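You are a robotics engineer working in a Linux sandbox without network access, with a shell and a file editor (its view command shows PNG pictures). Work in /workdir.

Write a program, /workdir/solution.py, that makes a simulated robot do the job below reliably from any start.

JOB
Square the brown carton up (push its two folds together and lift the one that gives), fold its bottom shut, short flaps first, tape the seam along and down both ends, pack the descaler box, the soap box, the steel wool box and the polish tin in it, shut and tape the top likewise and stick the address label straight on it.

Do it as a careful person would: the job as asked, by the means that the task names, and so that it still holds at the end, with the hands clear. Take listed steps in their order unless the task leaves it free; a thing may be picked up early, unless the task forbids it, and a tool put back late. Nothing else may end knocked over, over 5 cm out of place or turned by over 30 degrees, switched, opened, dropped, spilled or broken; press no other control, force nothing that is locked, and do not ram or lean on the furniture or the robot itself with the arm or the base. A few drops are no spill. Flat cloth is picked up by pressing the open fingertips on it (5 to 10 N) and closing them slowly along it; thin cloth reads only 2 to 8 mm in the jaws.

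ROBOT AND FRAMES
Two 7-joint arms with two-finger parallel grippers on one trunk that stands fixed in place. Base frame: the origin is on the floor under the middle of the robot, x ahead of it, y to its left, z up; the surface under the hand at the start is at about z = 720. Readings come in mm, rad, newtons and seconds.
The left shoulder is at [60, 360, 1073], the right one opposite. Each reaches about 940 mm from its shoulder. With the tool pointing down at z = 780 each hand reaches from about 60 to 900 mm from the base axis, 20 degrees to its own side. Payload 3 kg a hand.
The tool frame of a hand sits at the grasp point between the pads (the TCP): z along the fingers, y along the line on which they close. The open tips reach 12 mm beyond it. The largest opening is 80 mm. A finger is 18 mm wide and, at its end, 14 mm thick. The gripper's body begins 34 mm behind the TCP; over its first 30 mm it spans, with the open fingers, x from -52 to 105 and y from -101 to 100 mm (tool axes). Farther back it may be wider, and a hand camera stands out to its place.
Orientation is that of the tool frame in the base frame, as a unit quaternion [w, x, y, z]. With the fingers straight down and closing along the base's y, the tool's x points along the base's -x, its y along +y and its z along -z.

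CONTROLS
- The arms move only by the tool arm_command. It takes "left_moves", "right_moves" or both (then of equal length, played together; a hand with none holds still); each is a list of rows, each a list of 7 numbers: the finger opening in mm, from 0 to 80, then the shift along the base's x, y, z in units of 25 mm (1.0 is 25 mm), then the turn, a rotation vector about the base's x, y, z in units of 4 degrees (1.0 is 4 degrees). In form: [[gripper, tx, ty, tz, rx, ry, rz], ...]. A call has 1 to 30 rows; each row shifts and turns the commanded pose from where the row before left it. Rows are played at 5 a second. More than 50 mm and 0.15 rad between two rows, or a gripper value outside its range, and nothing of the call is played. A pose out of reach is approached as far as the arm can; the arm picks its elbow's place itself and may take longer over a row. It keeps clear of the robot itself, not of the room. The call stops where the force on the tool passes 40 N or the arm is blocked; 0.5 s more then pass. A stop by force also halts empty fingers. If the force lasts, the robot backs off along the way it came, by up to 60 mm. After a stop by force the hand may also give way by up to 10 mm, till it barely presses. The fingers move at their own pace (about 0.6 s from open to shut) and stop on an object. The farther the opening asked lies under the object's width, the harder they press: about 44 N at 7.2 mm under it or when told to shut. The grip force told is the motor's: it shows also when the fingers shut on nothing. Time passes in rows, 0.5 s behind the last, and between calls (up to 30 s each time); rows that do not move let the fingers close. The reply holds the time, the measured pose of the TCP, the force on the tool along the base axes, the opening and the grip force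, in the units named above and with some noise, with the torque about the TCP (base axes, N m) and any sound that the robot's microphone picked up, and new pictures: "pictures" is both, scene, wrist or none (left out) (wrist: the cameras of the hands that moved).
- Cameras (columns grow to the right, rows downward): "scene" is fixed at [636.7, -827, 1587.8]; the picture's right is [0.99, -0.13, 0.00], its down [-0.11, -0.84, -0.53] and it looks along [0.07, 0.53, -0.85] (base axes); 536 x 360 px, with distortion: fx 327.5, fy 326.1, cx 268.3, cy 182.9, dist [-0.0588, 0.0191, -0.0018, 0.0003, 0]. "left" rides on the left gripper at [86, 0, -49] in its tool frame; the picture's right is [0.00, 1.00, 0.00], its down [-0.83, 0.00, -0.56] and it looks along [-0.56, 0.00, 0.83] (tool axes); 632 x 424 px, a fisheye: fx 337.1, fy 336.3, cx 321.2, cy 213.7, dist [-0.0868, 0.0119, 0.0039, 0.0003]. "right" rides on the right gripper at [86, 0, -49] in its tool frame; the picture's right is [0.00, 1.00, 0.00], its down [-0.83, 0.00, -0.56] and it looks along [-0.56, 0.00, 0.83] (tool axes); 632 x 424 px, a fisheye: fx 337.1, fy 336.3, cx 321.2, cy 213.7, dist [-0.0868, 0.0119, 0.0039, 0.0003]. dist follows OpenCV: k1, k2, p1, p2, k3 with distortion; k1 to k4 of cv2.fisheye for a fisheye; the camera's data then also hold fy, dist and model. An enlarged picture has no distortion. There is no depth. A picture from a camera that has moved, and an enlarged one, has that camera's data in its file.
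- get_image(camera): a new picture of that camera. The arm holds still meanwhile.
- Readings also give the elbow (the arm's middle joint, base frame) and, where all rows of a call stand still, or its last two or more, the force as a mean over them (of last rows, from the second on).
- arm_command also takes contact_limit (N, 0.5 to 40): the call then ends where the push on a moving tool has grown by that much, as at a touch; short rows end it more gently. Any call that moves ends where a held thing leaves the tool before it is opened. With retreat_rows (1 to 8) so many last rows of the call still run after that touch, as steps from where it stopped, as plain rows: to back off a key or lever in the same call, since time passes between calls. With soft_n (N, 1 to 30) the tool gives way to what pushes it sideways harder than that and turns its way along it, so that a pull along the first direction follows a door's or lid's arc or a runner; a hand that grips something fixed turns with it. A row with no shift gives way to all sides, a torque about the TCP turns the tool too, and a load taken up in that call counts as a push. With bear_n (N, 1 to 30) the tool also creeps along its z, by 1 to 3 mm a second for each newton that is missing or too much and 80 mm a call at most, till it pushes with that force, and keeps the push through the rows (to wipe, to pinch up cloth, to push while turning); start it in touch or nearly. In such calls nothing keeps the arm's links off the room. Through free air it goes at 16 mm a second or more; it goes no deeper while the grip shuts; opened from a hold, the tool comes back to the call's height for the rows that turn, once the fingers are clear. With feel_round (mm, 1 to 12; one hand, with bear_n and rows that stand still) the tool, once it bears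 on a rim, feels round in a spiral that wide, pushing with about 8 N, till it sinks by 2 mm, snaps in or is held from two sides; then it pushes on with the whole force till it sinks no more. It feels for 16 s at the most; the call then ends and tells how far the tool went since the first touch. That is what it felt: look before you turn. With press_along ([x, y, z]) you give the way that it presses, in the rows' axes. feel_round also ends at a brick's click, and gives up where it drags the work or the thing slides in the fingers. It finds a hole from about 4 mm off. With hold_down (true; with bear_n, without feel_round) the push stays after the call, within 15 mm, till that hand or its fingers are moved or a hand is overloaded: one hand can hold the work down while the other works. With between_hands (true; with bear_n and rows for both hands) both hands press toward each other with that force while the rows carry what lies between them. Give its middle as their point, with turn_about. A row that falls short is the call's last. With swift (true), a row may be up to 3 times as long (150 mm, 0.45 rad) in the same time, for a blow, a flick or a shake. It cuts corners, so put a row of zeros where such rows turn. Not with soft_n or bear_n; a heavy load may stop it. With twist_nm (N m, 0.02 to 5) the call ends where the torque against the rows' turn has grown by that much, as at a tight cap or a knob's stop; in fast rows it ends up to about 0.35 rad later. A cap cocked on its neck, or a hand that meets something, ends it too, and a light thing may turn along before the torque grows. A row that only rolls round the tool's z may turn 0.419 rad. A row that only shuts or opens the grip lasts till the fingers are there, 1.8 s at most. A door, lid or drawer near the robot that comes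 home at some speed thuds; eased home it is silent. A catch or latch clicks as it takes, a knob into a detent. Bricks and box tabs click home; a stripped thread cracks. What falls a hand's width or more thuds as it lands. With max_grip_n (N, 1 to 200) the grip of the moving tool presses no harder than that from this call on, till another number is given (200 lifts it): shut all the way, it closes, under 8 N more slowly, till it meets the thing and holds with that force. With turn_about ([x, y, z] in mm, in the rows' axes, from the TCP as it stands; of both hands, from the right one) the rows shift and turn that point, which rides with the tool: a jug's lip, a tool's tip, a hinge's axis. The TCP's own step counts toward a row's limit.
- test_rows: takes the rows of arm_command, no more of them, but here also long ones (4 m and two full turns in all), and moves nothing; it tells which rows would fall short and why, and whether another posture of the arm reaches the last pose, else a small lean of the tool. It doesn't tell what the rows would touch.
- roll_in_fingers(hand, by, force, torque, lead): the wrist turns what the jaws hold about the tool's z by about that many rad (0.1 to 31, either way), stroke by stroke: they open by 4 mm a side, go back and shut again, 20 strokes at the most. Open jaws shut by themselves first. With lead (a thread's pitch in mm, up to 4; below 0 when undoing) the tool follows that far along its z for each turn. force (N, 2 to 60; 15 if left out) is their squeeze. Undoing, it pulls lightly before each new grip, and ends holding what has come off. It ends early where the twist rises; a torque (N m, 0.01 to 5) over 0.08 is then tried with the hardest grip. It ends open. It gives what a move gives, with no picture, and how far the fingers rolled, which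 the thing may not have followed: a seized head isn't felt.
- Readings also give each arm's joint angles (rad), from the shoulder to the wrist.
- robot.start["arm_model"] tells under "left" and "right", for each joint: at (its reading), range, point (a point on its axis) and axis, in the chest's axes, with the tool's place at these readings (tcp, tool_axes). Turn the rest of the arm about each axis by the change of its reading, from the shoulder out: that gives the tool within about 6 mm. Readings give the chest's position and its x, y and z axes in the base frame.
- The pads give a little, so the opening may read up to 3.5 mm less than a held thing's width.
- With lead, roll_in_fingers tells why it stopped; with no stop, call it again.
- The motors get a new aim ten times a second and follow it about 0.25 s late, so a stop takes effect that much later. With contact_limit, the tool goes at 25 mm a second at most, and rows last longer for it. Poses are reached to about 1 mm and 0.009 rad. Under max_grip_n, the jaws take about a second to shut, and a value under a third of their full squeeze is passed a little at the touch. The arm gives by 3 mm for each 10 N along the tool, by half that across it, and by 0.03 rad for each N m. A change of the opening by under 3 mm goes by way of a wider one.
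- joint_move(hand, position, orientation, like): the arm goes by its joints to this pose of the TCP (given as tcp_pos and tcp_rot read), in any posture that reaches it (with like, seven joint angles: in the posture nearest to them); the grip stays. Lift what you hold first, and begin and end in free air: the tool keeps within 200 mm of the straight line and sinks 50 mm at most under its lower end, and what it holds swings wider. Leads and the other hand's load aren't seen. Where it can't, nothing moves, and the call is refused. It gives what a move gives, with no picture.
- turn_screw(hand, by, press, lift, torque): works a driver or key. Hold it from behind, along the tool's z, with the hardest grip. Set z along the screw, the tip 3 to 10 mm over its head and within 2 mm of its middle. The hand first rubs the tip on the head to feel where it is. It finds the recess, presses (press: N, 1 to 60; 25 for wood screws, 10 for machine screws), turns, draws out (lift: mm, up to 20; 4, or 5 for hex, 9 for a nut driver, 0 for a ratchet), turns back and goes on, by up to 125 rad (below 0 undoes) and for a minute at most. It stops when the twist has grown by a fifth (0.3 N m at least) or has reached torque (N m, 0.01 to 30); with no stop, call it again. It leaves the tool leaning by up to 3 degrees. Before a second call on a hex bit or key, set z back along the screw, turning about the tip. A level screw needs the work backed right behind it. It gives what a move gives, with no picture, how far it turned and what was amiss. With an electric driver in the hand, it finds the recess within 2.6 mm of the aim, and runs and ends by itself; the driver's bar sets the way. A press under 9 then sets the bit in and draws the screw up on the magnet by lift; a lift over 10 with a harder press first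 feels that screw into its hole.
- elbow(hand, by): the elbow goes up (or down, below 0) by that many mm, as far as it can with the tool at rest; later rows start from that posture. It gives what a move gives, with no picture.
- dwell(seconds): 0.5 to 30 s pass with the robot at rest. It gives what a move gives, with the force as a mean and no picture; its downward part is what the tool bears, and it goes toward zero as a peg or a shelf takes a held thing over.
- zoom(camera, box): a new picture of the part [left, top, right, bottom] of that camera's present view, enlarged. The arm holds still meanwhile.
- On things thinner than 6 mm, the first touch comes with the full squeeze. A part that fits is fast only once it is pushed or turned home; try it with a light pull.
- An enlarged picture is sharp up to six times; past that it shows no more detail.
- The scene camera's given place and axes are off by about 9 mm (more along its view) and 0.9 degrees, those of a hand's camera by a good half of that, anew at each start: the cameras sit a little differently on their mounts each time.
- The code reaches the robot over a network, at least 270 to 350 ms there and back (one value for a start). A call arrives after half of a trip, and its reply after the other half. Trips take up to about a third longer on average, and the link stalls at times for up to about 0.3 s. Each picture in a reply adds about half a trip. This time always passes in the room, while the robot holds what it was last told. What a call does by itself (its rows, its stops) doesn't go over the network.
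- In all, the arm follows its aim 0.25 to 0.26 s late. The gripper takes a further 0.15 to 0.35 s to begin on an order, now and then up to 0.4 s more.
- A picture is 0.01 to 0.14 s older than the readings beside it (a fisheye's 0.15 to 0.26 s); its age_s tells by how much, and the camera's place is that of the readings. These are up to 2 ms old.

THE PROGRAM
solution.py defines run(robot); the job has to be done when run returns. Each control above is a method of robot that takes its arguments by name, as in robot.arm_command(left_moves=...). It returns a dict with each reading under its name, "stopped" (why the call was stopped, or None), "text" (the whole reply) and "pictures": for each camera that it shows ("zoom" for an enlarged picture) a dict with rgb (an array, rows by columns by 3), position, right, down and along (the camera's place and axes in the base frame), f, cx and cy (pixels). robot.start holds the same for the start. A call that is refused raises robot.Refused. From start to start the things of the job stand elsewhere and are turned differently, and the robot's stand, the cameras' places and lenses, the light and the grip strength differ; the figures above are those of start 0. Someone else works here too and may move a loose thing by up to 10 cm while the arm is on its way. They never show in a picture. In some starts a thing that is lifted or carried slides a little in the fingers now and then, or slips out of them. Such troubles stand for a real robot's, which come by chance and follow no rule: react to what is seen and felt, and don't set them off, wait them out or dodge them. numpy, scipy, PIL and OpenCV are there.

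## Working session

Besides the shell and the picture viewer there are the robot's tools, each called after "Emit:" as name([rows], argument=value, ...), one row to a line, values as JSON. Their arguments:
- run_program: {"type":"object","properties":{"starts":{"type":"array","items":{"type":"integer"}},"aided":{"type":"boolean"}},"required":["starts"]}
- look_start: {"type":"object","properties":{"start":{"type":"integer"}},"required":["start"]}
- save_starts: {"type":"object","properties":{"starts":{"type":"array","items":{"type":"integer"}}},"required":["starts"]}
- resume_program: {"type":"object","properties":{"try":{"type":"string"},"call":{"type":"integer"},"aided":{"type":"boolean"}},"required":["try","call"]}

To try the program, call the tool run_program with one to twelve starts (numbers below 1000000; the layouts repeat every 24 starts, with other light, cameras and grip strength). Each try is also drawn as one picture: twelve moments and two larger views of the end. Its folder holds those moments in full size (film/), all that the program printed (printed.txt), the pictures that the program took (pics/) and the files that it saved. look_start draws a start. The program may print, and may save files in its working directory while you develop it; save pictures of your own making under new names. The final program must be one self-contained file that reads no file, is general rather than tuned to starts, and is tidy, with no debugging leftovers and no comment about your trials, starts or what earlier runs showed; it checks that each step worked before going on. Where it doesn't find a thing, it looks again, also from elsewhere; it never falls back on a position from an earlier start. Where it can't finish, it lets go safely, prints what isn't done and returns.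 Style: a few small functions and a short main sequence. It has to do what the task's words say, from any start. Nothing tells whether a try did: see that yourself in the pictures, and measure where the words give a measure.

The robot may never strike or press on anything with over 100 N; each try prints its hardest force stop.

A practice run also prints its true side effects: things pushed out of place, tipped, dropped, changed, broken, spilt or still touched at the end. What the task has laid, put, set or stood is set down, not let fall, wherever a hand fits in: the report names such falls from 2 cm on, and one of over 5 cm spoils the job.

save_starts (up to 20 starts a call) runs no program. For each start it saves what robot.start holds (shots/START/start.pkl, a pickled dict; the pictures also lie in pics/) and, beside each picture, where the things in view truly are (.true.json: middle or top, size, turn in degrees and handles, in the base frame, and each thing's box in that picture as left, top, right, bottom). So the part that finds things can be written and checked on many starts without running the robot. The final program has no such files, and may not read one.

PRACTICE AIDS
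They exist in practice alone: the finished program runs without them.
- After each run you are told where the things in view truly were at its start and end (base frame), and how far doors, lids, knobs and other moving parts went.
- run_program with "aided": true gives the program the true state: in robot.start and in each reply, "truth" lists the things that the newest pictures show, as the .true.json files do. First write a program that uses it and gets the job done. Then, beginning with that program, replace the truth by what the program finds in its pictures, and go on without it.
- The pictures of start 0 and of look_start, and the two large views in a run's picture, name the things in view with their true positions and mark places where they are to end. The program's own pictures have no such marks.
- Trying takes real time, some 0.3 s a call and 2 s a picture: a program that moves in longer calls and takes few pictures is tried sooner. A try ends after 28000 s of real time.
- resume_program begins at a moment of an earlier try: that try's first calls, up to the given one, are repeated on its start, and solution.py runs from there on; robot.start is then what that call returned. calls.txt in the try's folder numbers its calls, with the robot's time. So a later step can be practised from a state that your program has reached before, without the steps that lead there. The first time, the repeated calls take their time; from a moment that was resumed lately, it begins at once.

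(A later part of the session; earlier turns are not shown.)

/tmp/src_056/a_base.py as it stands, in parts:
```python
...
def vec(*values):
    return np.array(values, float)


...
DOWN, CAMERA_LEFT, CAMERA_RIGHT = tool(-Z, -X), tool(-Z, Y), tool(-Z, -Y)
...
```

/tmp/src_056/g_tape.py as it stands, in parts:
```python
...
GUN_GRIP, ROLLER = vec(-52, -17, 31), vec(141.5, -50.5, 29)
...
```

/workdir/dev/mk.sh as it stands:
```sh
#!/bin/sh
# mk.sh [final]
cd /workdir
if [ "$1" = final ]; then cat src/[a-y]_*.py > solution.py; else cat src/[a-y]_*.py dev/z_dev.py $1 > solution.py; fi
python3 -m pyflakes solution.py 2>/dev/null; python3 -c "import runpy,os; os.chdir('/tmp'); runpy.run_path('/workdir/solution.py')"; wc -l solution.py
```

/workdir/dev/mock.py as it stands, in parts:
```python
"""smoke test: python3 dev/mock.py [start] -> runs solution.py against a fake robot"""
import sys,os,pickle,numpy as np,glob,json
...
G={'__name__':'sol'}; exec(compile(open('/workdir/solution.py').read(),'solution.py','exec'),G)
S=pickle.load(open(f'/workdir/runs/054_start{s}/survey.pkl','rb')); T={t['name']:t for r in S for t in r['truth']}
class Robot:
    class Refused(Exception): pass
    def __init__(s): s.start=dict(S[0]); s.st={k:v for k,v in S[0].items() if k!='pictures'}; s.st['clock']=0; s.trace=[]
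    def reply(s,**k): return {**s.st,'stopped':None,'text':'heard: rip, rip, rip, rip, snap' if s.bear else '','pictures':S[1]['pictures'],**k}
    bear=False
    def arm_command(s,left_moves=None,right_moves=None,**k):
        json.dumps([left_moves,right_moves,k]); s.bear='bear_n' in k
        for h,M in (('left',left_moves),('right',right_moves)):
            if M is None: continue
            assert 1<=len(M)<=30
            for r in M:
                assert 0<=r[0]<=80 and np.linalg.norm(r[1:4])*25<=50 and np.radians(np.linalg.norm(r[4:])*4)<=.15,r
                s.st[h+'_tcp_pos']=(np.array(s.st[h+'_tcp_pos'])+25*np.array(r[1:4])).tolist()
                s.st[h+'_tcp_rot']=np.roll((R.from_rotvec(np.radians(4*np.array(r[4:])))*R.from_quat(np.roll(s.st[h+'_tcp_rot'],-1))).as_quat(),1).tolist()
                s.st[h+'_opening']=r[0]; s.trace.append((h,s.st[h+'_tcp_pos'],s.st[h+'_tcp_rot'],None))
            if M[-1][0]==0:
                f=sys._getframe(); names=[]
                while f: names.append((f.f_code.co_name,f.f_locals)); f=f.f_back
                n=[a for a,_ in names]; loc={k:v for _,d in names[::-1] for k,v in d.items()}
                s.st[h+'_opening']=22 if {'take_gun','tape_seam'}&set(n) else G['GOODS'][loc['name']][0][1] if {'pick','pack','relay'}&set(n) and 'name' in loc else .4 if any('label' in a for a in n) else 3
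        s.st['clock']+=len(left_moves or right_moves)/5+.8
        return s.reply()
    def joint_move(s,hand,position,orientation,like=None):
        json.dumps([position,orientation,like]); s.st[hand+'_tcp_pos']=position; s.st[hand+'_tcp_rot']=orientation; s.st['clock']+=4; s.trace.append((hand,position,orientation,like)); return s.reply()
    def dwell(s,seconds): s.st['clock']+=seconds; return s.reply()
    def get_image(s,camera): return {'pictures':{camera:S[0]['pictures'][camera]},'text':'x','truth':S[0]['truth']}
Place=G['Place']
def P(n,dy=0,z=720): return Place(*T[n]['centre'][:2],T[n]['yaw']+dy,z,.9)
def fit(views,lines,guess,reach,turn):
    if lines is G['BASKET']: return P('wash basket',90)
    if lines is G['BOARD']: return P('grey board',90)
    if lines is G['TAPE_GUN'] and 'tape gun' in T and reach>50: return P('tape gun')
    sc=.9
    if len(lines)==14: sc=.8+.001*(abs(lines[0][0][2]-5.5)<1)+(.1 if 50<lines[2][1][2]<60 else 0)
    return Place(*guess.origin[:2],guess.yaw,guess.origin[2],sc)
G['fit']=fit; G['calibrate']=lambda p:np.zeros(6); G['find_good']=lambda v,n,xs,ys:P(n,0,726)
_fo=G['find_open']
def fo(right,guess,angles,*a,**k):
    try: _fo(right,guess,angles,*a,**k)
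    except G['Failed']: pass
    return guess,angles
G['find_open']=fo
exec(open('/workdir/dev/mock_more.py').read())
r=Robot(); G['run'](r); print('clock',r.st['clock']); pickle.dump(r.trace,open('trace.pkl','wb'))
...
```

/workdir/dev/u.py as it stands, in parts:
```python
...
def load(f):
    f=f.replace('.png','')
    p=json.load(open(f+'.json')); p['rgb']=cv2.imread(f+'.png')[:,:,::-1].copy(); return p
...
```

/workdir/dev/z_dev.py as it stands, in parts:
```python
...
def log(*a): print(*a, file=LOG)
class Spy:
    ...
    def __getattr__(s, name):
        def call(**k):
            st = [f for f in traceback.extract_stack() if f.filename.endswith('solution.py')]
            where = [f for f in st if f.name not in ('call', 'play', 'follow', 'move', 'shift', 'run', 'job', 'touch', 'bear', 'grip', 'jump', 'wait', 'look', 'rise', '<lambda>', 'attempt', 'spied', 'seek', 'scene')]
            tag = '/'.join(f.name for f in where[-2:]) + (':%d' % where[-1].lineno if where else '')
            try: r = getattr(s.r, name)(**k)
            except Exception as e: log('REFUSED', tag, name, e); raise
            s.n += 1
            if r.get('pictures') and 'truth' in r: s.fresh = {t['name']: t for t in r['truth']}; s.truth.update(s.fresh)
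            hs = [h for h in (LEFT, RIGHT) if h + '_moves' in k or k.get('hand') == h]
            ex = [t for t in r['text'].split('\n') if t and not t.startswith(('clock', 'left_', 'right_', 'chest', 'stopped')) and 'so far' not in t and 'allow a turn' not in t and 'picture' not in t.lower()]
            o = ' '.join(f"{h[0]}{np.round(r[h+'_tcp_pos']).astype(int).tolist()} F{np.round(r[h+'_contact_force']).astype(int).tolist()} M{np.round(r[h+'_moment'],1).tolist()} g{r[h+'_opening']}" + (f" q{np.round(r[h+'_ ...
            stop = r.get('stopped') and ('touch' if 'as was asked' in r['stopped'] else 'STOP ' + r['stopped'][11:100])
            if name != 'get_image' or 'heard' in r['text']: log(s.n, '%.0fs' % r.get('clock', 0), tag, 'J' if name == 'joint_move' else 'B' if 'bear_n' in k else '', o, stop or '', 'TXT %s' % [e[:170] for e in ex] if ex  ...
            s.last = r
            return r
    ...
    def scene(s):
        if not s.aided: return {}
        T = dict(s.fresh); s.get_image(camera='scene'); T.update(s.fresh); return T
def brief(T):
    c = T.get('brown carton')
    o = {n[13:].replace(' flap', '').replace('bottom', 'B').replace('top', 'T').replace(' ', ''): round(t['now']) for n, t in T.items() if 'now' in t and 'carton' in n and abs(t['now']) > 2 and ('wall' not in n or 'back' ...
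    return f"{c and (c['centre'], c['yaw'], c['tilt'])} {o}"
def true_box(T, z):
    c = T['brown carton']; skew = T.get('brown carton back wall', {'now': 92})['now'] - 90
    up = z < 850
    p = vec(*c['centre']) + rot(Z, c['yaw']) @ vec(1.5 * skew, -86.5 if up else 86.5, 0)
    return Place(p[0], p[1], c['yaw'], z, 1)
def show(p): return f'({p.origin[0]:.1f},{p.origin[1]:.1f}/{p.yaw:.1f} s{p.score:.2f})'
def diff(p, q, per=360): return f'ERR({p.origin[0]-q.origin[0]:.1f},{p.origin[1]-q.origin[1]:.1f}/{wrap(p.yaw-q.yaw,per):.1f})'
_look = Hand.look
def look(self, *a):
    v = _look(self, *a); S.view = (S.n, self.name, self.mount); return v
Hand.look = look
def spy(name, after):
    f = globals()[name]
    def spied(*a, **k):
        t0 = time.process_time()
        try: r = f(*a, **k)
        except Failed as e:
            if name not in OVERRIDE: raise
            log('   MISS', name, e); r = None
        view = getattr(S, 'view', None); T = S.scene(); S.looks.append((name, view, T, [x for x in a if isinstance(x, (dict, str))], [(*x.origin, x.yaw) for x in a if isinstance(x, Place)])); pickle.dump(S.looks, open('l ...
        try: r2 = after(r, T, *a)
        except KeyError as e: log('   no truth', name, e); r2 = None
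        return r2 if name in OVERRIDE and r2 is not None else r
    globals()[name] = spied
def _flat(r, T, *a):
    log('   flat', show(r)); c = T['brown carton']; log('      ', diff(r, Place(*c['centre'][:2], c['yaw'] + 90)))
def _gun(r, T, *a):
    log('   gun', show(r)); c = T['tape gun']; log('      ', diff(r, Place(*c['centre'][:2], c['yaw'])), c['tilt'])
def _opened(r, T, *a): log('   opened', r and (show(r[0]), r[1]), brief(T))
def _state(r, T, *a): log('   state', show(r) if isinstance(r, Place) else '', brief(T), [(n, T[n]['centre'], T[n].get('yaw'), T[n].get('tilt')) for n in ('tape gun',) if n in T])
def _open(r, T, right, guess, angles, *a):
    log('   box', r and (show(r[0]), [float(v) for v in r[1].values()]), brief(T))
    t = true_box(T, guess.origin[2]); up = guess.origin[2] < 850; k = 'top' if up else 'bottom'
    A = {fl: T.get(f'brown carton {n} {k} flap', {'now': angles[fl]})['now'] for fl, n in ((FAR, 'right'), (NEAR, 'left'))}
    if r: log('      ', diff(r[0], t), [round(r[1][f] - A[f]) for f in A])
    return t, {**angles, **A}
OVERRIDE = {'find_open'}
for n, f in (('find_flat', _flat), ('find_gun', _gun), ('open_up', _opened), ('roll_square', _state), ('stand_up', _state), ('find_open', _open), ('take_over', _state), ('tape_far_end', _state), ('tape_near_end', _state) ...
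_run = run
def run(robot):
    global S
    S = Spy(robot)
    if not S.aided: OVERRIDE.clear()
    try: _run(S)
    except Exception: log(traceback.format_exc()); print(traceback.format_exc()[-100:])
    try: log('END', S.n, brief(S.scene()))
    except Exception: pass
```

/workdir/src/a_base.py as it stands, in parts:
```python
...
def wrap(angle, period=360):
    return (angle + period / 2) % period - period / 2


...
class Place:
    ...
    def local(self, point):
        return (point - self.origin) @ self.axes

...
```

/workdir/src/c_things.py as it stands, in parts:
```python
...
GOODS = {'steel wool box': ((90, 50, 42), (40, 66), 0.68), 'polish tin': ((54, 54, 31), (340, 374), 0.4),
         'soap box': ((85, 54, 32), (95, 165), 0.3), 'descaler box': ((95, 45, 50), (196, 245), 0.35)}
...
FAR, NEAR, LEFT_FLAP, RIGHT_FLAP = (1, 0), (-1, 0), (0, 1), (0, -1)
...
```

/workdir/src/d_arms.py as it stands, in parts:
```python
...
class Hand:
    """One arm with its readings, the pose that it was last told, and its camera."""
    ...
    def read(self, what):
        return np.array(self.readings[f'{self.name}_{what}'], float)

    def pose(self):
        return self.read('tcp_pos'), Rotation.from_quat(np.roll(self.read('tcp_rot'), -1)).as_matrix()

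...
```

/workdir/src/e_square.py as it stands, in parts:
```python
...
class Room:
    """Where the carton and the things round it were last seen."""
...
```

```bash
cd /workdir && python3 - <<'E'
s=open('dev/z_dev.py').read()
i=s.index('_look = Hand.look'); 
s=s[:i]+'''_look = Hand.look
def look(self, *a):
    v = _look(self, *a); S.view = (S.n, self.name, self.mount); S.truth_at_look = dict(S.fresh); return v
Hand.look = look
def keep(name, T, a):
    S.looks.append((name, getattr(S, 'view', None), T, [x for x in a if isinstance(x, (dict, str)) and 'Place' not in repr(x)], [(*x.origin, x.yaw) for x in a if isinstance(x, Place)])); pickle.dump(S.looks, open('looks.pkl', 'wb'))
def spy(name, after, scene=True):
    f = globals()[name]
    def spied(*a, **k):
        miss = None
        try: r = f(*a, **k)
        except Failed as e: log('   MISS', name, e); r = None; miss = e
        T = S.scene() if scene else dict(S.fresh); keep(name, T, a)
        try: r2 = after(r, T, *a)
        except KeyError as e: r2 = None; S.aided and log('   no truth', name, e)
        if r2 is not None: log('   OVERRIDDEN'); return r2
        if miss: raise miss
        return r
    globals()[name] = spied
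def judge(r, t, per=360):
    if r: log('      ', diff(r, t, per))
    return t if not r or np.linalg.norm((r.origin - t.origin)[:2]) > 9 or abs(wrap(r.yaw - t.yaw, per)) > 5 else None
def _flat(r, T, *a):
    log('   flat', r and (show(r[0]), r[1]), brief(T)); c = T['brown carton']; r and judge(r[0], Place(*c['centre'][:2], c['yaw'] + 90))
def _lying(r, T, *a):
    log('   lying', r and show(r), brief(T)); c = T['brown carton']; return judge(r, Place(*c['centre'][:2], c['yaw'] + 90))
def _gun(r, T, *a):
    log('   gun', r and show(r)); c = T['blue tape gun']; judge(r, Place(*c['centre'][:2], c['yaw']))
def _label(r, T, *a):
    c = T.get('address label'); log('   label', r and show(r), c and (c['centre'], c['yaw'], c['tilt'], c['foot_top_z'])); c = T['address label']
    return judge(r, Place(*c['centre'][:2], c['yaw'] + 90, c['centre'][2]))
def _state(r, T, *a): log('   state', r if isinstance(r, (bool, np.bool_)) else '', brief(T), [(n, T[n]['centre'], T[n].get('yaw'), T[n].get('tilt')) for n in ('blue tape gun',) if n in T])
def _open(r, T, right, guess, angles, *a):
    log('   box', r and (show(r[0]), [float(v) for v in r[1].values()][:2]), brief(T))
    t = true_box(T, guess.origin[2]); up = guess.origin[2] < 850; k = 'top' if up else 'bottom'
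    A = {fl: T.get(f'brown carton {n} {k} flap', {'now': angles[fl]})['now'] for fl, n in ((FAR, 'right'), (NEAR, 'left'))}
    if judge(r and r[0], t) or max(abs(r[1][f] - A[f]) for f in A) > 12: return t, {**angles, **A}
def _shut(r, T, right, guess):
    log('   shut', r and show(r), brief(T)); return judge(r, true_box(T, guess.origin[2]))
def _goods(r, T, *a):
    room = next(x for x in a if isinstance(x, Room)); b = room.carton
    log('   goods', r, [(n[:4], np.round(b.local(vec(*T[n]['centre']))).tolist(), T[n].get('yaw'), T[n].get('tilt')) for n in GOODS if n in T and abs(b.local(vec(*T[n]['centre']))[1]) < 100])
def _plan(r, T, *a):
    if r: h, spot = r; log('   plan', a[3], h.hand.name, h.turn, h.height, np.round(h.axes[:, 2], 2).tolist(), spot and show(spot))
def _picked(r, T, room, name, hold):
    p, R = hold.hand.pose(); t = T[name]; log('   in hand', r, R.T @ (vec(*t['centre']) - p), t['tilt'], 'want', hold.axes.T @ (vec(0, 0, GOODS[name][0][2] / 2) - hold.tip) + (0, 0, 12))
_fg = Room.find_good
def find_good(self, view, name):
    r = _fg(self, view, name); t = S.fresh.get(name); keep('good', dict(S.fresh), [name])
    log('   good', name, r and show(r), r and t and diff(r, Place(*t['centre'][:2], t['yaw'] if 'box' in name else 0), 180)); return r
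Room.find_good = find_good
_br = brightness
def brightness(v, l): r = _br(v, l); log('   brightness', r); return r
def _held(r, T, right, *a):
    right.look(); keep('held', dict(S.fresh), a); p, R = right.pose(); t = S.fresh['blue tape gun']; log('   gun in hand', DOWN @ R.T @ (vec(*t['centre']) - p) + GUN_GRIP)
for n, f, sc in (('find_flat', _flat, 0), ('find_gun', _gun, 0), ('find_lying', _lying, 1), ('find_label', _label, 0), ('find_laid_label', _label, 1), ('find_open', _open, 1), ('find_shut', _shut, 1), ('take_over', _state, 1),
                 ('take_gun', _held, 0), ('tape_far_end', _held, 0), ('tape_near_end', _held, 0), ('lay_tape', _state, 1), ('is_packed', _goods, 0), ('plan_pick', _plan, 0), ('pick', _picked, 1)): spy(n, f, sc)
_run = run
def run(robot):
    global S
    S = Spy(robot)
    try: _run(S)
    except Exception: log(traceback.format_exc()); print(traceback.format_exc()[-100:])
    try: log('END', S.n, brief(S.scene()))
    except Exception: pass
'''
s=s.replace("'seek', 'scene')","'seek', 'scene', 'release', 'go_home', '<genexpr>')")
open('dev/z_dev.py','w').write(s)
s=open('dev/mock.py').read()
s=s.replace("s.st[h+'_opening']=22 if {'take_gun','tape_seam'}&set(n) else G['GOODS'][loc['name']][0][1] if {'pick','pack','relay'}&set(n) and 'name' in loc","s.st[h+'_opening']=22 if {'take_gun','tape_seam'}&set(n) else G['GOODS'][loc['name']][0][1] if {'pick','pack'}&set(n) and 'name' in loc")
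s=s.replace("'heard: rip, rip, rip, rip, snap' if s.bear else ''","'heard: snap' if 'tape_near_end' in stack() else 'heard: rip, rip, rip, rip' if s.bear else ''")
s=s.replace("class Robot:","def stack():\n    f=sys._getframe(); n=[]\n    while f: n.append(f.f_code.co_name); f=f.f_back\n    return n\nclass Robot:")
s=s.replace("if lines is G['TAPE_GUN'] and 'tape gun' in T and reach>50: return P('tape gun')","if lines is G['TAPE_GUN'] and reach>50: return P('blue tape gun')\n    if lines is G['LABEL'] and reach>50: return P('address label',90,795)")
s=s.replace("G['find_good']=lambda v,n,xs,ys:P(n,0,726)","G['_fg']=lambda self,v,n:MOVED.get(n) or Place(*T[n]['centre'][:2],G['wrap'](T[n]['yaw'],180) if 'box' in n else 0,726); MOVED={}")
s=s.replace("return guess,angles\n","return guess,dict(angles)\n")
open('dev/mock.py','w').write(s)
open('dev/mock_more.py','w').write('''_pd=G['put_down']
def pd(hold,spot):
    _pd(hold,spot); MOVED[sys._getframe(1).f_locals['name']]=spot
G['put_down']=pd
G['spot_good']=lambda *a:np.zeros(3)
G['_br']=lambda v,l,c=[0]:(c.append(0),200 if len(c)%2==0 else 50)[1]
''')
E
sh dev/mk.sh && python3 dev/mock.py 9; grep -c . /tmp/mock/log.txt
```

```text
1391 solution.py
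                                                                  ~~~~~~~~~~^^^^^^^^^^^^^
KeyError: 'arm_command'

END 186 ([755.0, -222.0, 722.0], -84.0, 0) {'backwall': 178}
                                                    ~~~~~~~~~~^^^^^^^^^^^^^
KeyError: 'arm_command'

clock 421.0000000000001
246
```

```bash
cd /workdir && tail -n 32 /tmp/mock/log.txt | cut -c1-200; wc -l src/*
```

```text
    ~~~~~~~^^^^^^^^^^^^^^^^^^^^^^^^^^^^^^^^^^^^^^^^^^^^^^^^^^^^^^^^^^^^^^^^^^^^^^
  File "solution.py", line 461, in attempt
    if step(left, right, *arguments):
       ~~~~^^^^^^^^^^^^^^^^^^^^^^^^^
  File "solution.py", line 1178, in pack
    if not pick(room, name, hold):
           ~~~~^^^^^^^^^^^^^^^^^^
  File "solution.py", line 1337, in spied
    try: r = f(*a, **k)
             ~^^^^^^^^^
  File "solution.py", line 1112, in pick
    if hand.touch(-50 * Z, 5, 5) or not hand.grip(25, hold.gap - 3, 30):
                                        ~~~~~~~~~^^^^^^^^^^^^^^^^^^^^^^
  File "solution.py", line 363, in grip
    self.move(gap=0, tail=5, max_grip_n=force)
    ~~~~~~~~~^^^^^^^^^^^^^^^^^^^^^^^^^^^^^^^^^
  File "solution.py", line 345, in move
    return self.follow([(position, axes, gap)], **options)
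           ~~~~~~~~~~~^^^^^^^^^^^^^^^^^^^^^^^^^^^^^^^^^^^^
  File "solution.py", line 342, in follow
    return play({self: path}, **options)
  File "solution.py", line 434, in play
    reply = first.robot.arm_command(**moves, **options)
  File "solution.py", line 1301, in call
    try: r = getattr(s.r, name)(**k)
             ~~~~~~~~~~~~~~~~~~^^^^^
  File "/workdir/dev/mock.py", line 31, in arm_command
    s.st[h+'_opening']=22 if {'take_gun','tape_seam'}&set(n) else G['GOODS'][loc['name']][0][1] if {'pick','pack'}&set(n) and 'name' in loc else .4 if any('label' in a for a in n) else 3
                                                                  ~~~~~~~~~~^^^^^^^^^^^^^
KeyError: 'arm_command'

END 186 ([755.0, -222.0, 722.0], -84.0, 0) {'backwall': 178}
   71 src/a_base.py
  167 src/b_vision.py
   77 src/c_things.py
  151 src/d_arms.py
  228 src/e_square.py
  158 src/f_flaps.py
  150 src/g_tape.py
  193 src/h_pack.py
   66 src/i_label.py
   23 src/y_main.py
 1284 total
```

```bash
cd /workdir && sed -i "s/G\['GOODS'\]\[loc\['name'\]\]\[0\]\[1\] if {'pick','pack'}&set(n) and 'name' in loc/G['GOODS'][dict(names)['pack']['name']][0][1] if 'pack' in n/" dev/mock.py && cat > dev/t_trace.py <<'E'
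import pickle,numpy as np
from scipy.spatial.transform import Rotation as R
tr=pickle.load(open('/tmp/mock/trace.pkl','rb')); last=None
for i,(h,p,q,like) in enumerate(tr):
    z=R.from_quat(np.roll(q,-1)).as_matrix()[:,2]; d=np.linalg.norm(np.array(p)-207*z-(60,360 if h=='left' else -360,1073))
    if d>787 and (last is None or i-last>12): print(i,h,np.round(p),np.round(z,2),round(d)); last=i
E
for s in 9 0 12 3; do python3 dev/mock.py $s; python3 dev/t_trace.py; done
```

```text
432 898s withdraw:375  l[480,260,1080] F[0,0,0] M[0.0,0.0,0.0] g34.0  
433 900s withdraw:376  l[480,260,1125] F[0,0,0] M[0.0,0.0,0.0] g34.0  
434 901s withdraw:377  l[480,260,1125] F[0,0,0] M[0.0,0.0,0.0] g34.0  
END 434 ([755.0, -222.0, 722.0], -84.0, 0) {'backwall': 178}
Stopped: the label is not straight. Not done: stick the label on
clock 900.8000000000003
1197 left [ 750. -199. 1006.] [ 0.   -0.77 -0.64] 801
1210 left [ 852. -314.  924.] [ 0.   -0.77 -0.64] 945
1234 right [ 726. -237.  757.] [ 0.1  -0.99  0.  ] 789
1247 right [ 758. -247.  744.] [ 0.1  -0.99  0.  ] 817
1260 right [ 758. -247.  774.] [ 0.1  -0.99  0.  ] 805
1408 right [722.  49. 990.] [ 0. -0. -1.] 788
2827 right [829. -66. 894.] [ 0.09  0.16 -0.98] 796
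2840 right [901. 103. 811.] [-0.  0. -1.] 961
2853 right [872. 102. 809.] [ 0. -0. -1.] 936
2866 right [842. 102. 806.] [ 0.  0. -1.] 910
2879 right [813. 101. 803.] [ 0.  0. -1.] 885
408 862s withdraw:375  l[480,260,1080] F[-1,0,0] M[0.0,0.0,0.0] g34.0  
409 863s withdraw:376  l[480,260,1125] F[-1,0,0] M[0.0,0.0,0.0] g34.0  
410 864s withdraw:377  l[480,260,1125] F[-1,0,0] M[0.0,0.0,0.0] g34.0  
END 410 ([672.0, -384.0, 722.0], -93.0, 0) {'backwall': 178}
Stopped: the label is not straight. Not done: stick the label on
clock 864.4000000000003
245 left [ 606. -236.  749.] [ 0.22 -0.   -0.98] 788
263 left [ 606. -252.  737.] [ 0.22 -0.   -0.98] 802
276 left [ 606. -259.  737.] [ 0.22 -0.   -0.98] 807
289 left [ 606. -266.  737.] [ 0.22 -0.   -0.98] 812
302 left [ 606. -271.  737.] [ 0.22 -0.   -0.98] 816
315 left [ 606. -276.  737.] [ 0.22 -0.   -0.98] 820
328 left [ 606. -281.  737.] [ 0.22 -0.   -0.98] 825
392 left [ 606. -278.  737.] [ 0.22 -0.   -0.98] 822
1198 left [ 686. -295. 1011.] [ 0.   -0.77 -0.64] 803
1211 left [ 753. -490.  931.] [ 0.   -0.77 -0.64] 979
1252 left [ 753. -490.  950.] [ 0.   -0.77 -0.64] 979
2731 right [ 842. -172.  869.] [ 0.05 -0.11 -0.99] 801
2744 right [918. -66. 803.] [-0. -0. -1.] 909
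2757 right [890. -71. 800.] [ 0.  0. -1.] 881
2770 right [860. -77. 797.] [-0. -0. -1.] 852
2783 right [832. -82. 815.] [ 0.  0. -1.] 822
399 843s withdraw:375  l[480,260,1080] F[-1,0,0] M[0.0,-0.0,-0.0] g34.0  
400 845s withdraw:376  l[480,260,1125] F[-1,0,0] M[0.0,-0.0,-0.0] g34.0  
401 846s withdraw:377  l[480,260,1125] F[-1,0,0] M[0.0,-0.0,-0.0] g34.0  
END 401 ([709.0, -298.0, 722.0], -89.0, 0) {'backwall': 178}
Stopped: the label is not straight. Not done: stick the label on
clock 845.6000000000003
1187 left [ 712. -236. 1010.] [ 0.   -0.77 -0.64] 788
1200 left [ 797. -398.  927.] [ 0.   -0.77 -0.64] 951
1241 left [ 797. -398.  950.] [ 0.   -0.77 -0.64] 951
2661 right [837. -84. 879.] [ 0.07  0.12 -0.99] 803
2674 right [914.  54. 806.] [-0. -0. -1.] 951
2687 right [886.  63. 803.] [-0.  0. -1.] 931
2700 right [858.  73. 800.] [-0. -0. -1.] 910
2713 right [830.  82. 797.] [ 0.  0. -1.] 890
416 878s withdraw:375  l[480,260,1080] F[-1,0,1] M[0.0,0.0,0.0] g34.0  
417 879s withdraw:376  l[480,260,1125] F[-1,0,1] M[0.0,0.0,0.0] g34.0  
418 880s withdraw:377  l[480,260,1125] F[-1,0,1] M[0.0,0.0,0.0] g34.0  
END 418 ([711.0, -297.0, 722.0], -75.0, 0) {}
Stopped: the label is not straight. Not done: stick the label on
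clock 880.0
1196 left [ 745. -199.  979.] [ 0.   -0.77 -0.64] 795
1209 left [ 788. -249.  920.] [ 0.   -0.77 -0.64] 856
1247 left [ 788. -249.  950.] [ 0.   -0.77 -0.64] 856
2775 right [827. -85. 903.] [ 0.08  0.18 -0.98] 787
2788 right [951.  76. 814.] [-0. -0. -1.] 993
2801 right [922.  73. 811.] [ 0.  0. -1.] 966
2814 right [892.  69. 809.] [-0. -0. -1.] 938
2827 right [863.  66. 806.] [ 0.  0. -1.] 911
2840 right [799. -40. 954.] [ 0.03  0.13 -0.99] 794
```

Emit:
run_program(starts=[9,0,17,3], aided=true)

```text
start 9: the program ran to its end; ended at 583 s after 242 calls; force stops 1, the hardest at 40 N; side effects: none; picture: runs/057_start9/film.png
truly, at the start (base frame, mm): brown carton middle [755.0, -222.0, 722.0], turned -84.0 degrees; descaler box middle [737.0, 139.0, 751.0], turned -5.0 degrees; brown carton inside top [710.0, -227.0, 808.0], turned -84.0 degrees; soap box middle [627.0, 148.0, 742.0], turned -5.0 degrees; steel wool box middle [729.0, 48.0, 747.0], turned -5.0 degrees; polish tin middle [620.0, 56.0, 741.0], turned -95.0 degrees; address label middle [857.0, 102.0, 795.0], turned -89.0 degrees; brown carton front bottom flap middle [661.0, -232.0, 722.0], turned to 0.0 degrees (shut 90.0, open 0.0); brown carton left bottom flap middle [661.0, -197.0, 729.0], turned to 0.0 degrees (shut 90.0, open 0.0); orange t-shirt middle [678.0, 365.0, 751.0]; grey board middle [678.0, 99.0, 723.0], turned -95.0 degrees; brown carton back bottom flap middle [680.0, -401.0, 732.0], turned to 0.0 degrees (shut 90.0, open 0.0); brown carton right bottom flap middle [687.0, -435.0, 725.0], turned to -0.0 degrees (shut 90.0, open 0.0); wash basket middle [800.0, 355.0, 762.0], turned -90.0 degrees; brown carton left wall middle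 [751.0, -187.0, 729.0], turned to 2.0 degrees (shut 90.0, open 0.0); brown carton back wall middle [773.0, -391.0, 732.0], turned to 178.0 degrees (shut 90.0, open 0.0)
truly, at the end (base frame, mm): brown carton middle [680.0, -238.0, 772.0], turned -1.0 degrees; descaler box middle [737.0, 139.0, 751.0], turned -5.0 degrees; brown carton inside top [678.0, -325.0, 728.0], turned -1.0 degrees; soap box middle [627.0, 148.0, 742.0], turned -5.0 degrees; steel wool box middle [714.0, -295.0, 748.0], turned 88.0 degrees; polish tin middle [620.0, 56.0, 741.0], turned -95.0 degrees; address label middle [857.0, 102.0, 795.0], turned -89.0 degrees; brown carton front top flap middle [680.0, -238.0, 866.0], turned to -0.3 degrees (shut 90.0, open 0.0); brown carton left top flap middle [561.0, -322.0, 862.0], turned to 2.9 degrees (shut 90.0, open 0.0); brown carton back top flap middle [682.0, -412.0, 866.0], turned to -0.0 degrees (shut 90.0, open 0.0); brown carton right top flap middle [804.0, -327.0, 862.0], turned to -0.8 degrees (shut 90.0, open 0.0); brown carton left wall middle [559.0, -322.0, 772.0], turned to 87.9 degrees (shut 90.0, open 0.0); brown carton front bottom flap middle [679.0, -281.0, 722.0], turned to 90.1 degrees (shut 90.0, open 0.0); brown carton left bottom flap middle [602.0, -322.0, 725.0], turned to 89.8 degrees (shut 90.0, open 0.0); brown carton back wall middle [682.0, -412.0, 772.0], turned to 92.1 degrees (shut 90.0, open 0.0); brown carton right wall middle [803.0, -328.0, 772.0], turned to 87.9 degrees (shut 90.0, open 0.0)
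truly, parts that move: brown carton front bottom flap turns from 90 (shut) to 0 (open) degrees: 0 at the start, 0 to 90.4 on the way, 90.1 at the end; brown carton left bottom flap turns from 90 (shut) to 0 (open) degrees: 0 at the start, 0 to 156.4 on the way, 89.8 at the end; brown carton back bottom flap turns from 90 (shut) to 0 (open) degrees: 0 at the start, -3.1 to 90.3 on the way, 90 at the end; brown carton right bottom flap turns from 90 (shut) to 0 (open) degrees: -0 at the start, -1 to 156.6 on the way, 89.8 at the end; brown carton left wall turns from 90 (shut) to 0 (open) degrees: 2 at the start, 2 to 132.2 on the way, 87.9 at the end; brown carton back wall turns from 90 (shut) to 0 (open) degrees: 178 at the start, 47.8 to 178 on the way, 92.1 at the end; brown carton back top flap turns from 90 (shut) to 0 (open) degrees: 0 at the start, -0.2 to 4 on the way, -0 at the end; brown carton front top flap turns from 90 (shut) to 0 (open) degrees: 0 at the start, -2.8 to 1.9 on the way, -0.3 at the end
Stopped: there is no room to take hold of the steel wool box. Not done: pack the goods, fold the top shut, tape the top, stick the label on

start 0: the program ran to its end; ended at 722 s after 298 calls; force stops 0; side effects: none; picture: runs/057_start0/film.png
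truly, at the start (base frame, mm): brown carton middle [672.0, -384.0, 722.0], turned -93.0 degrees; descaler box middle [629.0, -163.0, 751.0], turned 173.0 degrees; brown carton inside top [627.0, -382.0, 808.0], turned -93.0 degrees; soap box middle [738.0, -177.0, 742.0], turned 173.0 degrees; steel wool box middle [641.0, -71.0, 747.0], turned 173.0 degrees; polish tin middle [750.0, -85.0, 741.0], turned 83.0 degrees; address label middle [875.0, -74.0, 795.0], turned -79.0 degrees; brown carton back bottom flap middle [570.0, -549.0, 732.0], turned to 0.0 degrees (shut 90.0, open 0.0); brown carton front bottom flap middle [578.0, -380.0, 722.0], turned to 0.0 degrees (shut 90.0, open 0.0); brown carton left bottom flap middle [584.0, -345.0, 729.0], turned to 0.0 degrees (shut 90.0, open 0.0); orange t-shirt middle [678.0, 215.0, 751.0]; brown carton back wall middle [664.0, -554.0, 732.0], turned to 178.0 degrees (shut 90.0, open 0.0); grey board middle [689.0, -125.0, 723.0], turned 83.0 degrees; brown carton left wall middle [673.0, -349.0, 729.0], turned to 2.0 degrees (shut 90.0, open 0.0); wash basket middle [800.0, 205.0, 762.0], turned -90.0 degrees; label feeder middle [900.0, -69.0, 757.0], turned -79.0 degrees
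truly, at the end (base frame, mm): brown carton middle [679.0, -305.0, 772.0], turned -2.0 degrees; descaler box middle [629.0, -163.0, 751.0], turned 173.0 degrees; soap box middle [739.0, -175.0, 742.0], turned 173.0 degrees; steel wool box middle [733.0, -362.0, 748.0], turned -91.0 degrees; polish tin middle [683.0, -429.0, 739.0], turned -2.0 degrees; address label middle [875.0, -74.0, 795.0], turned -79.0 degrees; brown carton front top flap middle [679.0, -304.0, 866.0], turned to -1.4 degrees (shut 90.0, open 0.0); brown carton right top flap middle [800.0, -397.0, 862.0], turned to -0.7 degrees (shut 90.0, open 0.0); grey board middle [689.0, -125.0, 723.0], turned 83.0 degrees; brown carton left top flap middle [556.0, -387.0, 862.0], turned to 0.1 degrees (shut 90.0, open 0.0); label feeder middle [900.0, -69.0, 757.0], turned -79.0 degrees; brown carton right wall middle [800.0, -397.0, 772.0], turned to 88.0 degrees (shut 90.0, open 0.0); brown carton back top flap middle [677.0, -480.0, 866.0], turned to -1.4 degrees (shut 90.0, open 0.0); brown carton front bottom flap middle [677.0, -348.0, 722.0], turned to 90.0 degrees (shut 90.0, open 0.0); brown carton left wall middle [556.0, -387.0, 772.0], turned to 88.0 degrees (shut 90.0, open 0.0); brown carton right bottom flap middle [756.0, -397.0, 725.0], turned to 89.8 degrees (shut 90.0, open 0.0)
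truly, parts that move: brown carton back bottom flap turns from 90 (shut) to 0 (open) degrees: 0 at the start, -3.1 to 90.4 on the way, 90 at the end; brown carton front bottom flap turns from 90 (shut) to 0 (open) degrees: 0 at the start, 0 to 90.4 on the way, 90 at the end; brown carton left bottom flap turns from 90 (shut) to 0 (open) degrees: 0 at the start, 0 to 155.5 on the way, 89.8 at the end; brown carton back wall turns from 90 (shut) to 0 (open) degrees: 178 at the start, 47 to 178 on the way, 92 at the end; brown carton left wall turns from 90 (shut) to 0 (open) degrees: 2 at the start, 2 to 133 on the way, 88 at the end; brown carton left top flap turns from 90 (shut) to 0 (open) degrees: 0 at the start, -5.7 to 25.8 on the way, 0.1 at the end; brown carton front top flap turns from 90 (shut) to 0 (open) degrees: 0 at the start, -1.4 to 2.1 on the way, -1.4 at the end; brown carton back top flap turns from 90 (shut) to 0 (open) degrees: 0 at the start, -1.4 to 3.9 on the way, -1.4 at the end
Stopped: the soap box does not go into the carton. Not done: pack the goods, fold the top shut, tape the top, stick the label on

start 17: the program ran to its end; ended at 640 s after 271 calls; force stops 0; side effects: none; picture: runs/057_start17/film.png
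truly, at the start (base frame, mm): brown carton middle [762.0, -387.0, 722.0], turned -116.0 degrees; descaler box middle [772.0, -13.0, 751.0], turned -2.0 degrees; brown carton inside top [722.0, -368.0, 808.0], turned -116.0 degrees; soap box middle [662.0, -8.0, 742.0], turned -2.0 degrees; steel wool box middle [768.0, -105.0, 747.0], turned -2.0 degrees; polish tin middle [659.0, -100.0, 741.0], turned -92.0 degrees; address label middle [902.0, -50.0, 795.0], turned -100.0 degrees; brown carton back bottom flap middle [603.0, -499.0, 732.0], turned to 0.0 degrees (shut 90.0, open 0.0); brown carton right bottom flap middle [592.0, -532.0, 725.0], turned to -0.0 degrees (shut 90.0, open 0.0); brown carton front bottom flap middle [677.0, -346.0, 722.0], turned to 0.0 degrees (shut 90.0, open 0.0); brown carton left bottom flap middle [696.0, -316.0, 729.0], turned to 0.0 degrees (shut 90.0, open 0.0); brown carton back wall middle [688.0, -540.0, 732.0], turned to 178.0 degrees (shut 90.0, open 0.0); brown carton right wall middle [673.0, -572.0, 725.0], turned to 2.0 degrees (shut 90.0, open 0.0); brown carton left wall middle [777.0, -355.0, 729.0], turned to 2.0 degrees (shut 90.0, open 0.0)
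truly, at the end (base frame, mm): brown carton middle [673.0, -239.0, 772.0], turned -1.0 degrees; descaler box middle [772.0, -13.0, 751.0], turned -2.0 degrees; brown carton inside top [672.0, -326.0, 728.0], turned -1.0 degrees; soap box middle [662.0, -8.0, 742.0], turned -2.0 degrees; steel wool box middle [735.0, -291.0, 748.0], turned 92.0 degrees; polish tin middle [659.0, -100.0, 741.0], turned -92.0 degrees; address label middle [902.0, -50.0, 795.0], turned -100.0 degrees; brown carton front top flap middle [673.0, -239.0, 866.0], turned to -0.1 degrees (shut 90.0, open 0.0); brown carton left top flap middle [555.0, -324.0, 862.0], turned to 2.3 degrees (shut 90.0, open 0.0); brown carton right top flap middle [797.0, -328.0, 862.0], turned to 0.0 degrees (shut 90.0, open 0.0); grey board middle [715.0, -55.0, 723.0], turned -92.0 degrees; brown carton back top flap middle [676.0, -413.0, 866.0], turned to 0.1 degrees (shut 90.0, open 0.0); brown carton left wall middle [553.0, -324.0, 772.0], turned to 88.1 degrees (shut 90.0, open 0.0); brown carton front bottom flap middle [673.0, -282.0, 722.0], turned to 90.1 degrees (shut 90.0, open 0.0); brown carton right wall middle [797.0, -328.0, 772.0], turned to 88.1 degrees (shut 90.0, open 0.0); brown carton left bottom flap middle [596.0, -323.0, 726.0], turned to 90.1 degrees (shut 90.0, open 0.0)
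truly, parts that move: brown carton back bottom flap turns from 90 (shut) to 0 (open) degrees: 0 at the start, -3.1 to 90.4 on the way, 90.1 at the end; brown carton right bottom flap turns from 90 (shut) to 0 (open) degrees: -0 at the start, -0.1 to 158.4 on the way, 89.9 at the end; brown carton front bottom flap turns from 90 (shut) to 0 (open) degrees: 0 at the start, 0 to 90.4 on the way, 90.1 at the end; brown carton left bottom flap turns from 90 (shut) to 0 (open) degrees: 0 at the start, 0 to 158.5 on the way, 90.1 at the end; brown carton back wall turns from 90 (shut) to 0 (open) degrees: 178 at the start, 46.7 to 178 on the way, 91.9 at the end; brown carton right wall turns from 90 (shut) to 0 (open) degrees: 2 at the start, 2 to 133.3 on the way, 88.1 at the end; brown carton left wall turns from 90 (shut) to 0 (open) degrees: 2 at the start, 2 to 133.3 on the way, 88.1 at the end; brown carton right top flap turns from 90 (shut) to 0 (open) degrees: -0 at the start, -0 to -0 on the way, 0 at the end
Stopped: the polish tin was not packed. Not done: pack the goods, fold the top shut, tape the top, stick the label on

start 3: the program ran to its end; ended at 117 s after 37 calls; force stops 0; side effects: none; picture: runs/057_start3/film.png
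truly, at the start (base frame, mm): brown carton middle [711.0, -297.0, 722.0], turned -75.0 degrees; descaler box middle [702.0, 74.0, 751.0], turned 78.0 degrees; brown carton inside top [668.0, -309.0, 808.0], turned -75.0 degrees; soap box middle [678.0, -33.0, 742.0], turned 78.0 degrees; steel wool box middle [792.0, 54.0, 747.0], turned 78.0 degrees; polish tin middle [768.0, -53.0, 741.0], turned -12.0 degrees; address label middle [907.0, 71.0, 795.0], turned -84.0 degrees; orange t-shirt middle [678.0, 315.0, 751.0]; grey board middle [734.0, 11.0, 723.0], turned -12.0 degrees; brown carton left bottom flap middle [615.0, -288.0, 729.0], turned to 0.0 degrees (shut 90.0, open 0.0); brown carton front bottom flap middle [620.0, -322.0, 722.0], turned to 0.0 degrees (shut 90.0, open 0.0); wash basket middle [800.0, 305.0, 762.0], turned -90.0 degrees; brown carton back bottom flap middle [666.0, -486.0, 732.0], turned to 0.0 degrees (shut 90.0, open 0.0); brown carton left wall middle [701.0, -264.0, 729.0], turned to 2.0 degrees (shut 90.0, open 0.0); label feeder middle [933.0, 74.0, 757.0], turned -84.0 degrees
truly, at the end (base frame, mm): brown carton middle [722.0, -307.0, 722.0], turned -113.0 degrees; descaler box middle [702.0, 74.0, 751.0], turned 78.0 degrees; brown carton inside top [681.0, -289.0, 808.0], turned -113.0 degrees; soap box middle [678.0, -33.0, 742.0], turned 78.0 degrees; steel wool box middle [792.0, 54.0, 747.0], turned 78.0 degrees; polish tin middle [768.0, -53.0, 741.0], turned -12.0 degrees; address label middle [907.0, 71.0, 795.0], turned -84.0 degrees; brown carton left bottom flap middle [654.0, -239.0, 729.0], turned to 0.0 degrees (shut 90.0, open 0.0); brown carton front bottom flap middle [636.0, -270.0, 722.0], turned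 to 0.1 degrees (shut 90.0, open 0.0); orange t-shirt middle [678.0, 315.0, 751.0]; brown carton back bottom flap middle [569.0, -426.0, 731.0], turned to 0.3 degrees (shut 90.0, open 0.0); brown carton left wall middle [736.0, -275.0, 729.0], turned to 2.0 degrees (shut 90.0, open 0.0); brown carton back wall middle [655.0, -463.0, 732.0], turned to 178.0 degrees (shut 90.0, open 0.0)
truly, parts that move: brown carton left bottom flap turns from 90 (shut) to 0 (open) degrees: 0 at the start, 0 to 0 on the way, 0 at the end; brown carton front bottom flap turns from 90 (shut) to 0 (open) degrees: 0 at the start, 0 to 0.1 on the way, 0.1 at the end; brown carton back bottom flap turns from 90 (shut) to 0 (open) degrees: 0 at the start, 0 to 0.3 on the way, 0.3 at the end; brown carton left wall turns from 90 (shut) to 0 (open) degrees: 2 at the start, 2 to 2 on the way, 2 at the end; brown carton back wall turns from 90 (shut) to 0 (open) degrees: 178 at the start, 178 to 178 on the way, 178 at the end; brown carton left top flap turns from 90 (shut) to 0 (open) degrees: 0 at the start, 0 to 0 on the way, 0 at the end; brown carton front top flap turns from 90 (shut) to 0 (open) degrees: 0 at the start, 0 to 0 on the way, -0 at the end; brown carton back top flap turns from 90 (shut) to 0 (open) degrees: 0 at the start, 0 to 0 on the way, -0 at the end
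Stopped: the flat carton was not found. Not done: square the carton up, fold the bottom shut, tape the bottom, turn the carton over, pack the goods, fold the top shut, tape the top, stick the label on
```

```bash
cd /workdir; cat > dev/lg.sh <<'E'
#!/bin/sh
# lg.sh run from to : compact log
sed -n "${2:-1},${3:-9999}p" /workdir/runs/$1/log.txt | sed -e 's/ M\[[^]]*\]//g' -e 's/ q\[[^]]*\]//g' -e 's/  */ /g' -e "s/'//g" | cut -c1-${4:-170}
E
chmod +x dev/lg.sh; dev/lg.sh 057_start3 7 | head -70; for s in 9 0 17; do echo == $s; grep -A1 "^   flat\|^   lying\|^   shut\|^   label" runs/057_start$s/log.txt | grep -v "^[0-9-]" | cut -c1-90 | paste - - | sed 's/  */ /g'; grep -c OVERR runs/057_start$s/log.txt; grep "gun in hand" runs/057_start$s/log.txt; done
```

```text
7 26s __init__:518 l[640,59,1100] F[0,-1,-1] g80.0 
9 30s __init__/find_goods:548 l[600,0,1039] F[-1,0,0] g80.0 
 good soap box (678.6,-33.4/78.4 s0.59) ERR(0.6,-0.4/0.4)
 good steel wool box (791.6,54.4/78.0 s0.69) ERR(-0.4,0.4/-0.0)
 good polish tin (768.0,-53.6/2.0 s0.65) ERR(0.0,-0.6/2.0)
 good descaler box (701.6,74.0/78.2 s0.66) ERR(-0.4,0.0/0.2)
11 34s __init__:523 l[641,60,1100] F[0,0,0] g80.0 
13 37s __init__/find_label:510 l[679,80,1021] F[0,0,0] g80.0 
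 label (907.4,71.0/6.0 s0.84) ([907.0, 71.0, 795.0], -84.0, 0, [794.0, 796.0])
 ERR(0.4,0.0/0.0)
15 41s __init__/park:558 l[481,258,1079] F[-1,0,0] g80.0 
16 45s __init__/find_gun:504 r[619,-632,1080] F[-1,0,0] g80.0 
 gun (716.4,-693.2/16.5 s0.67)
 ERR(-0.6,0.8/0.5)
18 50s __init__/find_flat:566 r[621,-375,1100] F[0,0,0] g80.0 
 flat ((708.4,-295.0/15.6 s0.55), 2) ([711.0, -297.0, 722.0], -75.0, 0) {backwall: 178}
 ERR(-2.6,2.0/0.6)
20 59s make_square/draw_near:591 r[773,-526,797] F[1,1,0] g70.0 
21 60s make_square/draw_near:592 r[772,-526,753] F[0,0,0] g70.0 
22 62s make_square/draw_near:593 B r[772,-526,742] F[-2,0,5] g70.4 
23 67s make_square/draw_near:594 B r[595,-508,742] F[2,1,5] g70.7 
24 68s make_square/draw_near:595 r[593,-507,810] F[1,0,0] g70.1 
25 71s draw_near/find_flat:566 r[618,-364,1097] F[0,0,0] g80.0 
27 84s draw_near/find_flat:566 r[660,-434,1099] F[0,0,0] g80.0 
29 97s draw_near/find_flat:566 r[581,-293,1100] F[0,0,0] g80.0 
 MISS find_flat the flat carton was not found
 flat None ([722.0, -307.0, 722.0], -113.0, 0) {backwall: 178}
31 110s withdraw:375 r[581,-294,1100] F[0,0,-1] g80.0 
32 111s withdraw:376 r[592,-294,1144] F[0,0,0] g80.0 
33 112s withdraw:377 r[593,-294,1144] F[-1,0,0] g80.0 
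34 114s withdraw:375 l[481,259,1079] F[1,0,0] g80.0 
35 116s withdraw:376 l[481,258,1124] F[1,0,0] g80.0 
36 117s withdraw:377 l[481,258,1124] F[-1,1,1] g80.0 
END 36 ([722.0, -307.0, 722.0], -113.0, 0) {backwall: 178}
== 9
 label (855.0,101.4/0.6 s0.87) ([857.0, 102.0, 795.0], -89.0, 0, [794.0, 796.0])	 ERR(-2.0,-0.6/-0.4)
 flat ('(754.0,-220.4/6.1 s0.56)', 2) ([755.0, -222.0, 722.0], -84.0, 0) {'backwall': 17	 ERR(-1.0,1.6/0.1)
 flat ('(719.9,-217.6/-13.5 s0.55)', 2) ([719.0, -219.0, 722.0], -103.0, 0) {'backwall':	 ERR(0.9,1.4/-0.5)
 flat ('(608.9,-189.5/6.5 s0.45)', 2) ([607.0, -194.0, 722.0], -82.0, 0) {'backwall': 17	 ERR(1.9,4.5/-1.5)
 flat ('(618.7,-201.8/-1.2 s0.56)', 2) ([619.0, -204.0, 722.0], -91.0, 0) {'backwall': 1	 ERR(-0.3,2.2/-0.2)
 flat ('(613.0,-199.7/-1.4 s0.57)', 2) ([613.0, -201.0, 722.0], -91.0, 0) {'backwall': 1	 ERR(0.0,1.3/-0.4)
 flat ('(613.0,-217.1/-1.3 s0.49)', 12) ([613.0, -223.0, 722.0], -92.0, 0) {'backwall': 	 ERR(0.0,5.9/0.7)
 lying (654.2,-307.0/0.8 s0.37) ([654.0, -296.0, 722.0], -90.0, 0) {'backwall': 95}	 ERR(0.2,-11.0/0.8)
 shut (647.6,-308.4/2.0 s0.65) ([649.0, -395.0, 856.0], 2.0, 90) {'frontB': 90, 'backB':	 ERR(-1.5,0.0/0.0)
1
   gun in hand [-0.8  0.9 27.9]
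   gun in hand [-0.9  0.4 26.9]
   gun in hand [-0.4 -0.4 28. ]
== 0
 label (875.0,-75.4/10.6 s0.85) ([875.0, -74.0, 795.0], -79.0, 0, [794.0, 796.0])	 ERR(0.0,-1.4/-0.4)
 flat ('(671.4,-381.0/-2.6 s0.54)', 2) ([672.0, -384.0, 722.0], -93.0, 0) {'backwall': 1	 ERR(-0.6,3.0/0.4)
 flat ('(622.3,-371.4/-3.3 s0.56)', 2) ([622.0, -374.0, 722.0], -93.0, 0) {'backwall': 1	 ERR(0.3,2.6/-0.3)
 flat ('(615.3,-369.9/-3.3 s0.56)', 2) ([615.0, -373.0, 722.0], -93.0, 0) {'backwall': 1	 ERR(0.3,3.1/-0.3)
 flat ('(610.9,-372.9/-2.5 s0.55)', 17) ([611.0, -375.0, 722.0], -93.0, 0) {'backwall': 	 ERR(-0.1,2.1/0.5)
 lying (647.4,-453.8/-1.3 s0.36) None {'backwall': 94}	 no truth find_lying 'brown carton'
 shut (638.2,-330.0/5.2 s0.65) ([643.0, -417.0, 856.0], 5.0, 90) {'frontB': 90, 'backB':	 ERR(-0.2,0.5/0.2)
0
   gun in hand [-0.9  0.1 27.6]
   gun in hand [-0.6  0.8 27.3]
   gun in hand [-1.6 -0.2 27.4]
== 17
 label (899.6,-50.0/-9.6 s0.85) ([902.0, -50.0, 795.0], -100.0, 0, [794.0, 796.0])	 ERR(-2.4,0.0/0.4)
 flat ('(763.0,-385.6/-25.8 s0.55)', 2) ([762.0, -387.0, 722.0], -116.0, 0) {'backwall':	 ERR(1.0,1.4/0.2)
 flat ('(609.9,-289.8/5.7 s0.57)', 2) ([610.0, -292.0, 722.0], -84.0, 0) {'backwall': 17	 ERR(-0.1,2.2/-0.3)
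 flat ('(621.1,-301.1/-2.1 s0.58)', 2) ([621.0, -302.0, 722.0], -92.0, 0) {'backwall': 1	 ERR(0.1,0.9/-0.1)
 flat ('(611.2,-302.2/-2.0 s0.57)', 2) ([612.0, -304.0, 722.0], -92.0, 0) {'backwall': 1	 ERR(-0.8,1.8/-0.0)
 flat ('(610.7,-323.6/-1.9 s0.57)', 17) ([611.0, -325.0, 722.0], -92.0, 0) {'backwall': 	 ERR(-0.3,1.4/0.1)
 lying (649.6,-403.1/-0.7 s0.42) ([651.0, -402.0, 722.0], -91.0, 0) {'backwall': 91}	 ERR(-1.4,-1.1/0.3)
 shut (625.6,-309.8/3.3 s0.67) ([628.0, -396.0, 856.0], 3.0, 90) {'frontB': 90, 'backB':	 ERR(-0.7,-0.3/0.3)
0
   gun in hand [-1.3 -0.4 30.4]
   gun in hand [-1.4 -0.1 28.6]
   gun in hand [-0.9 -0.4 28.8]
```

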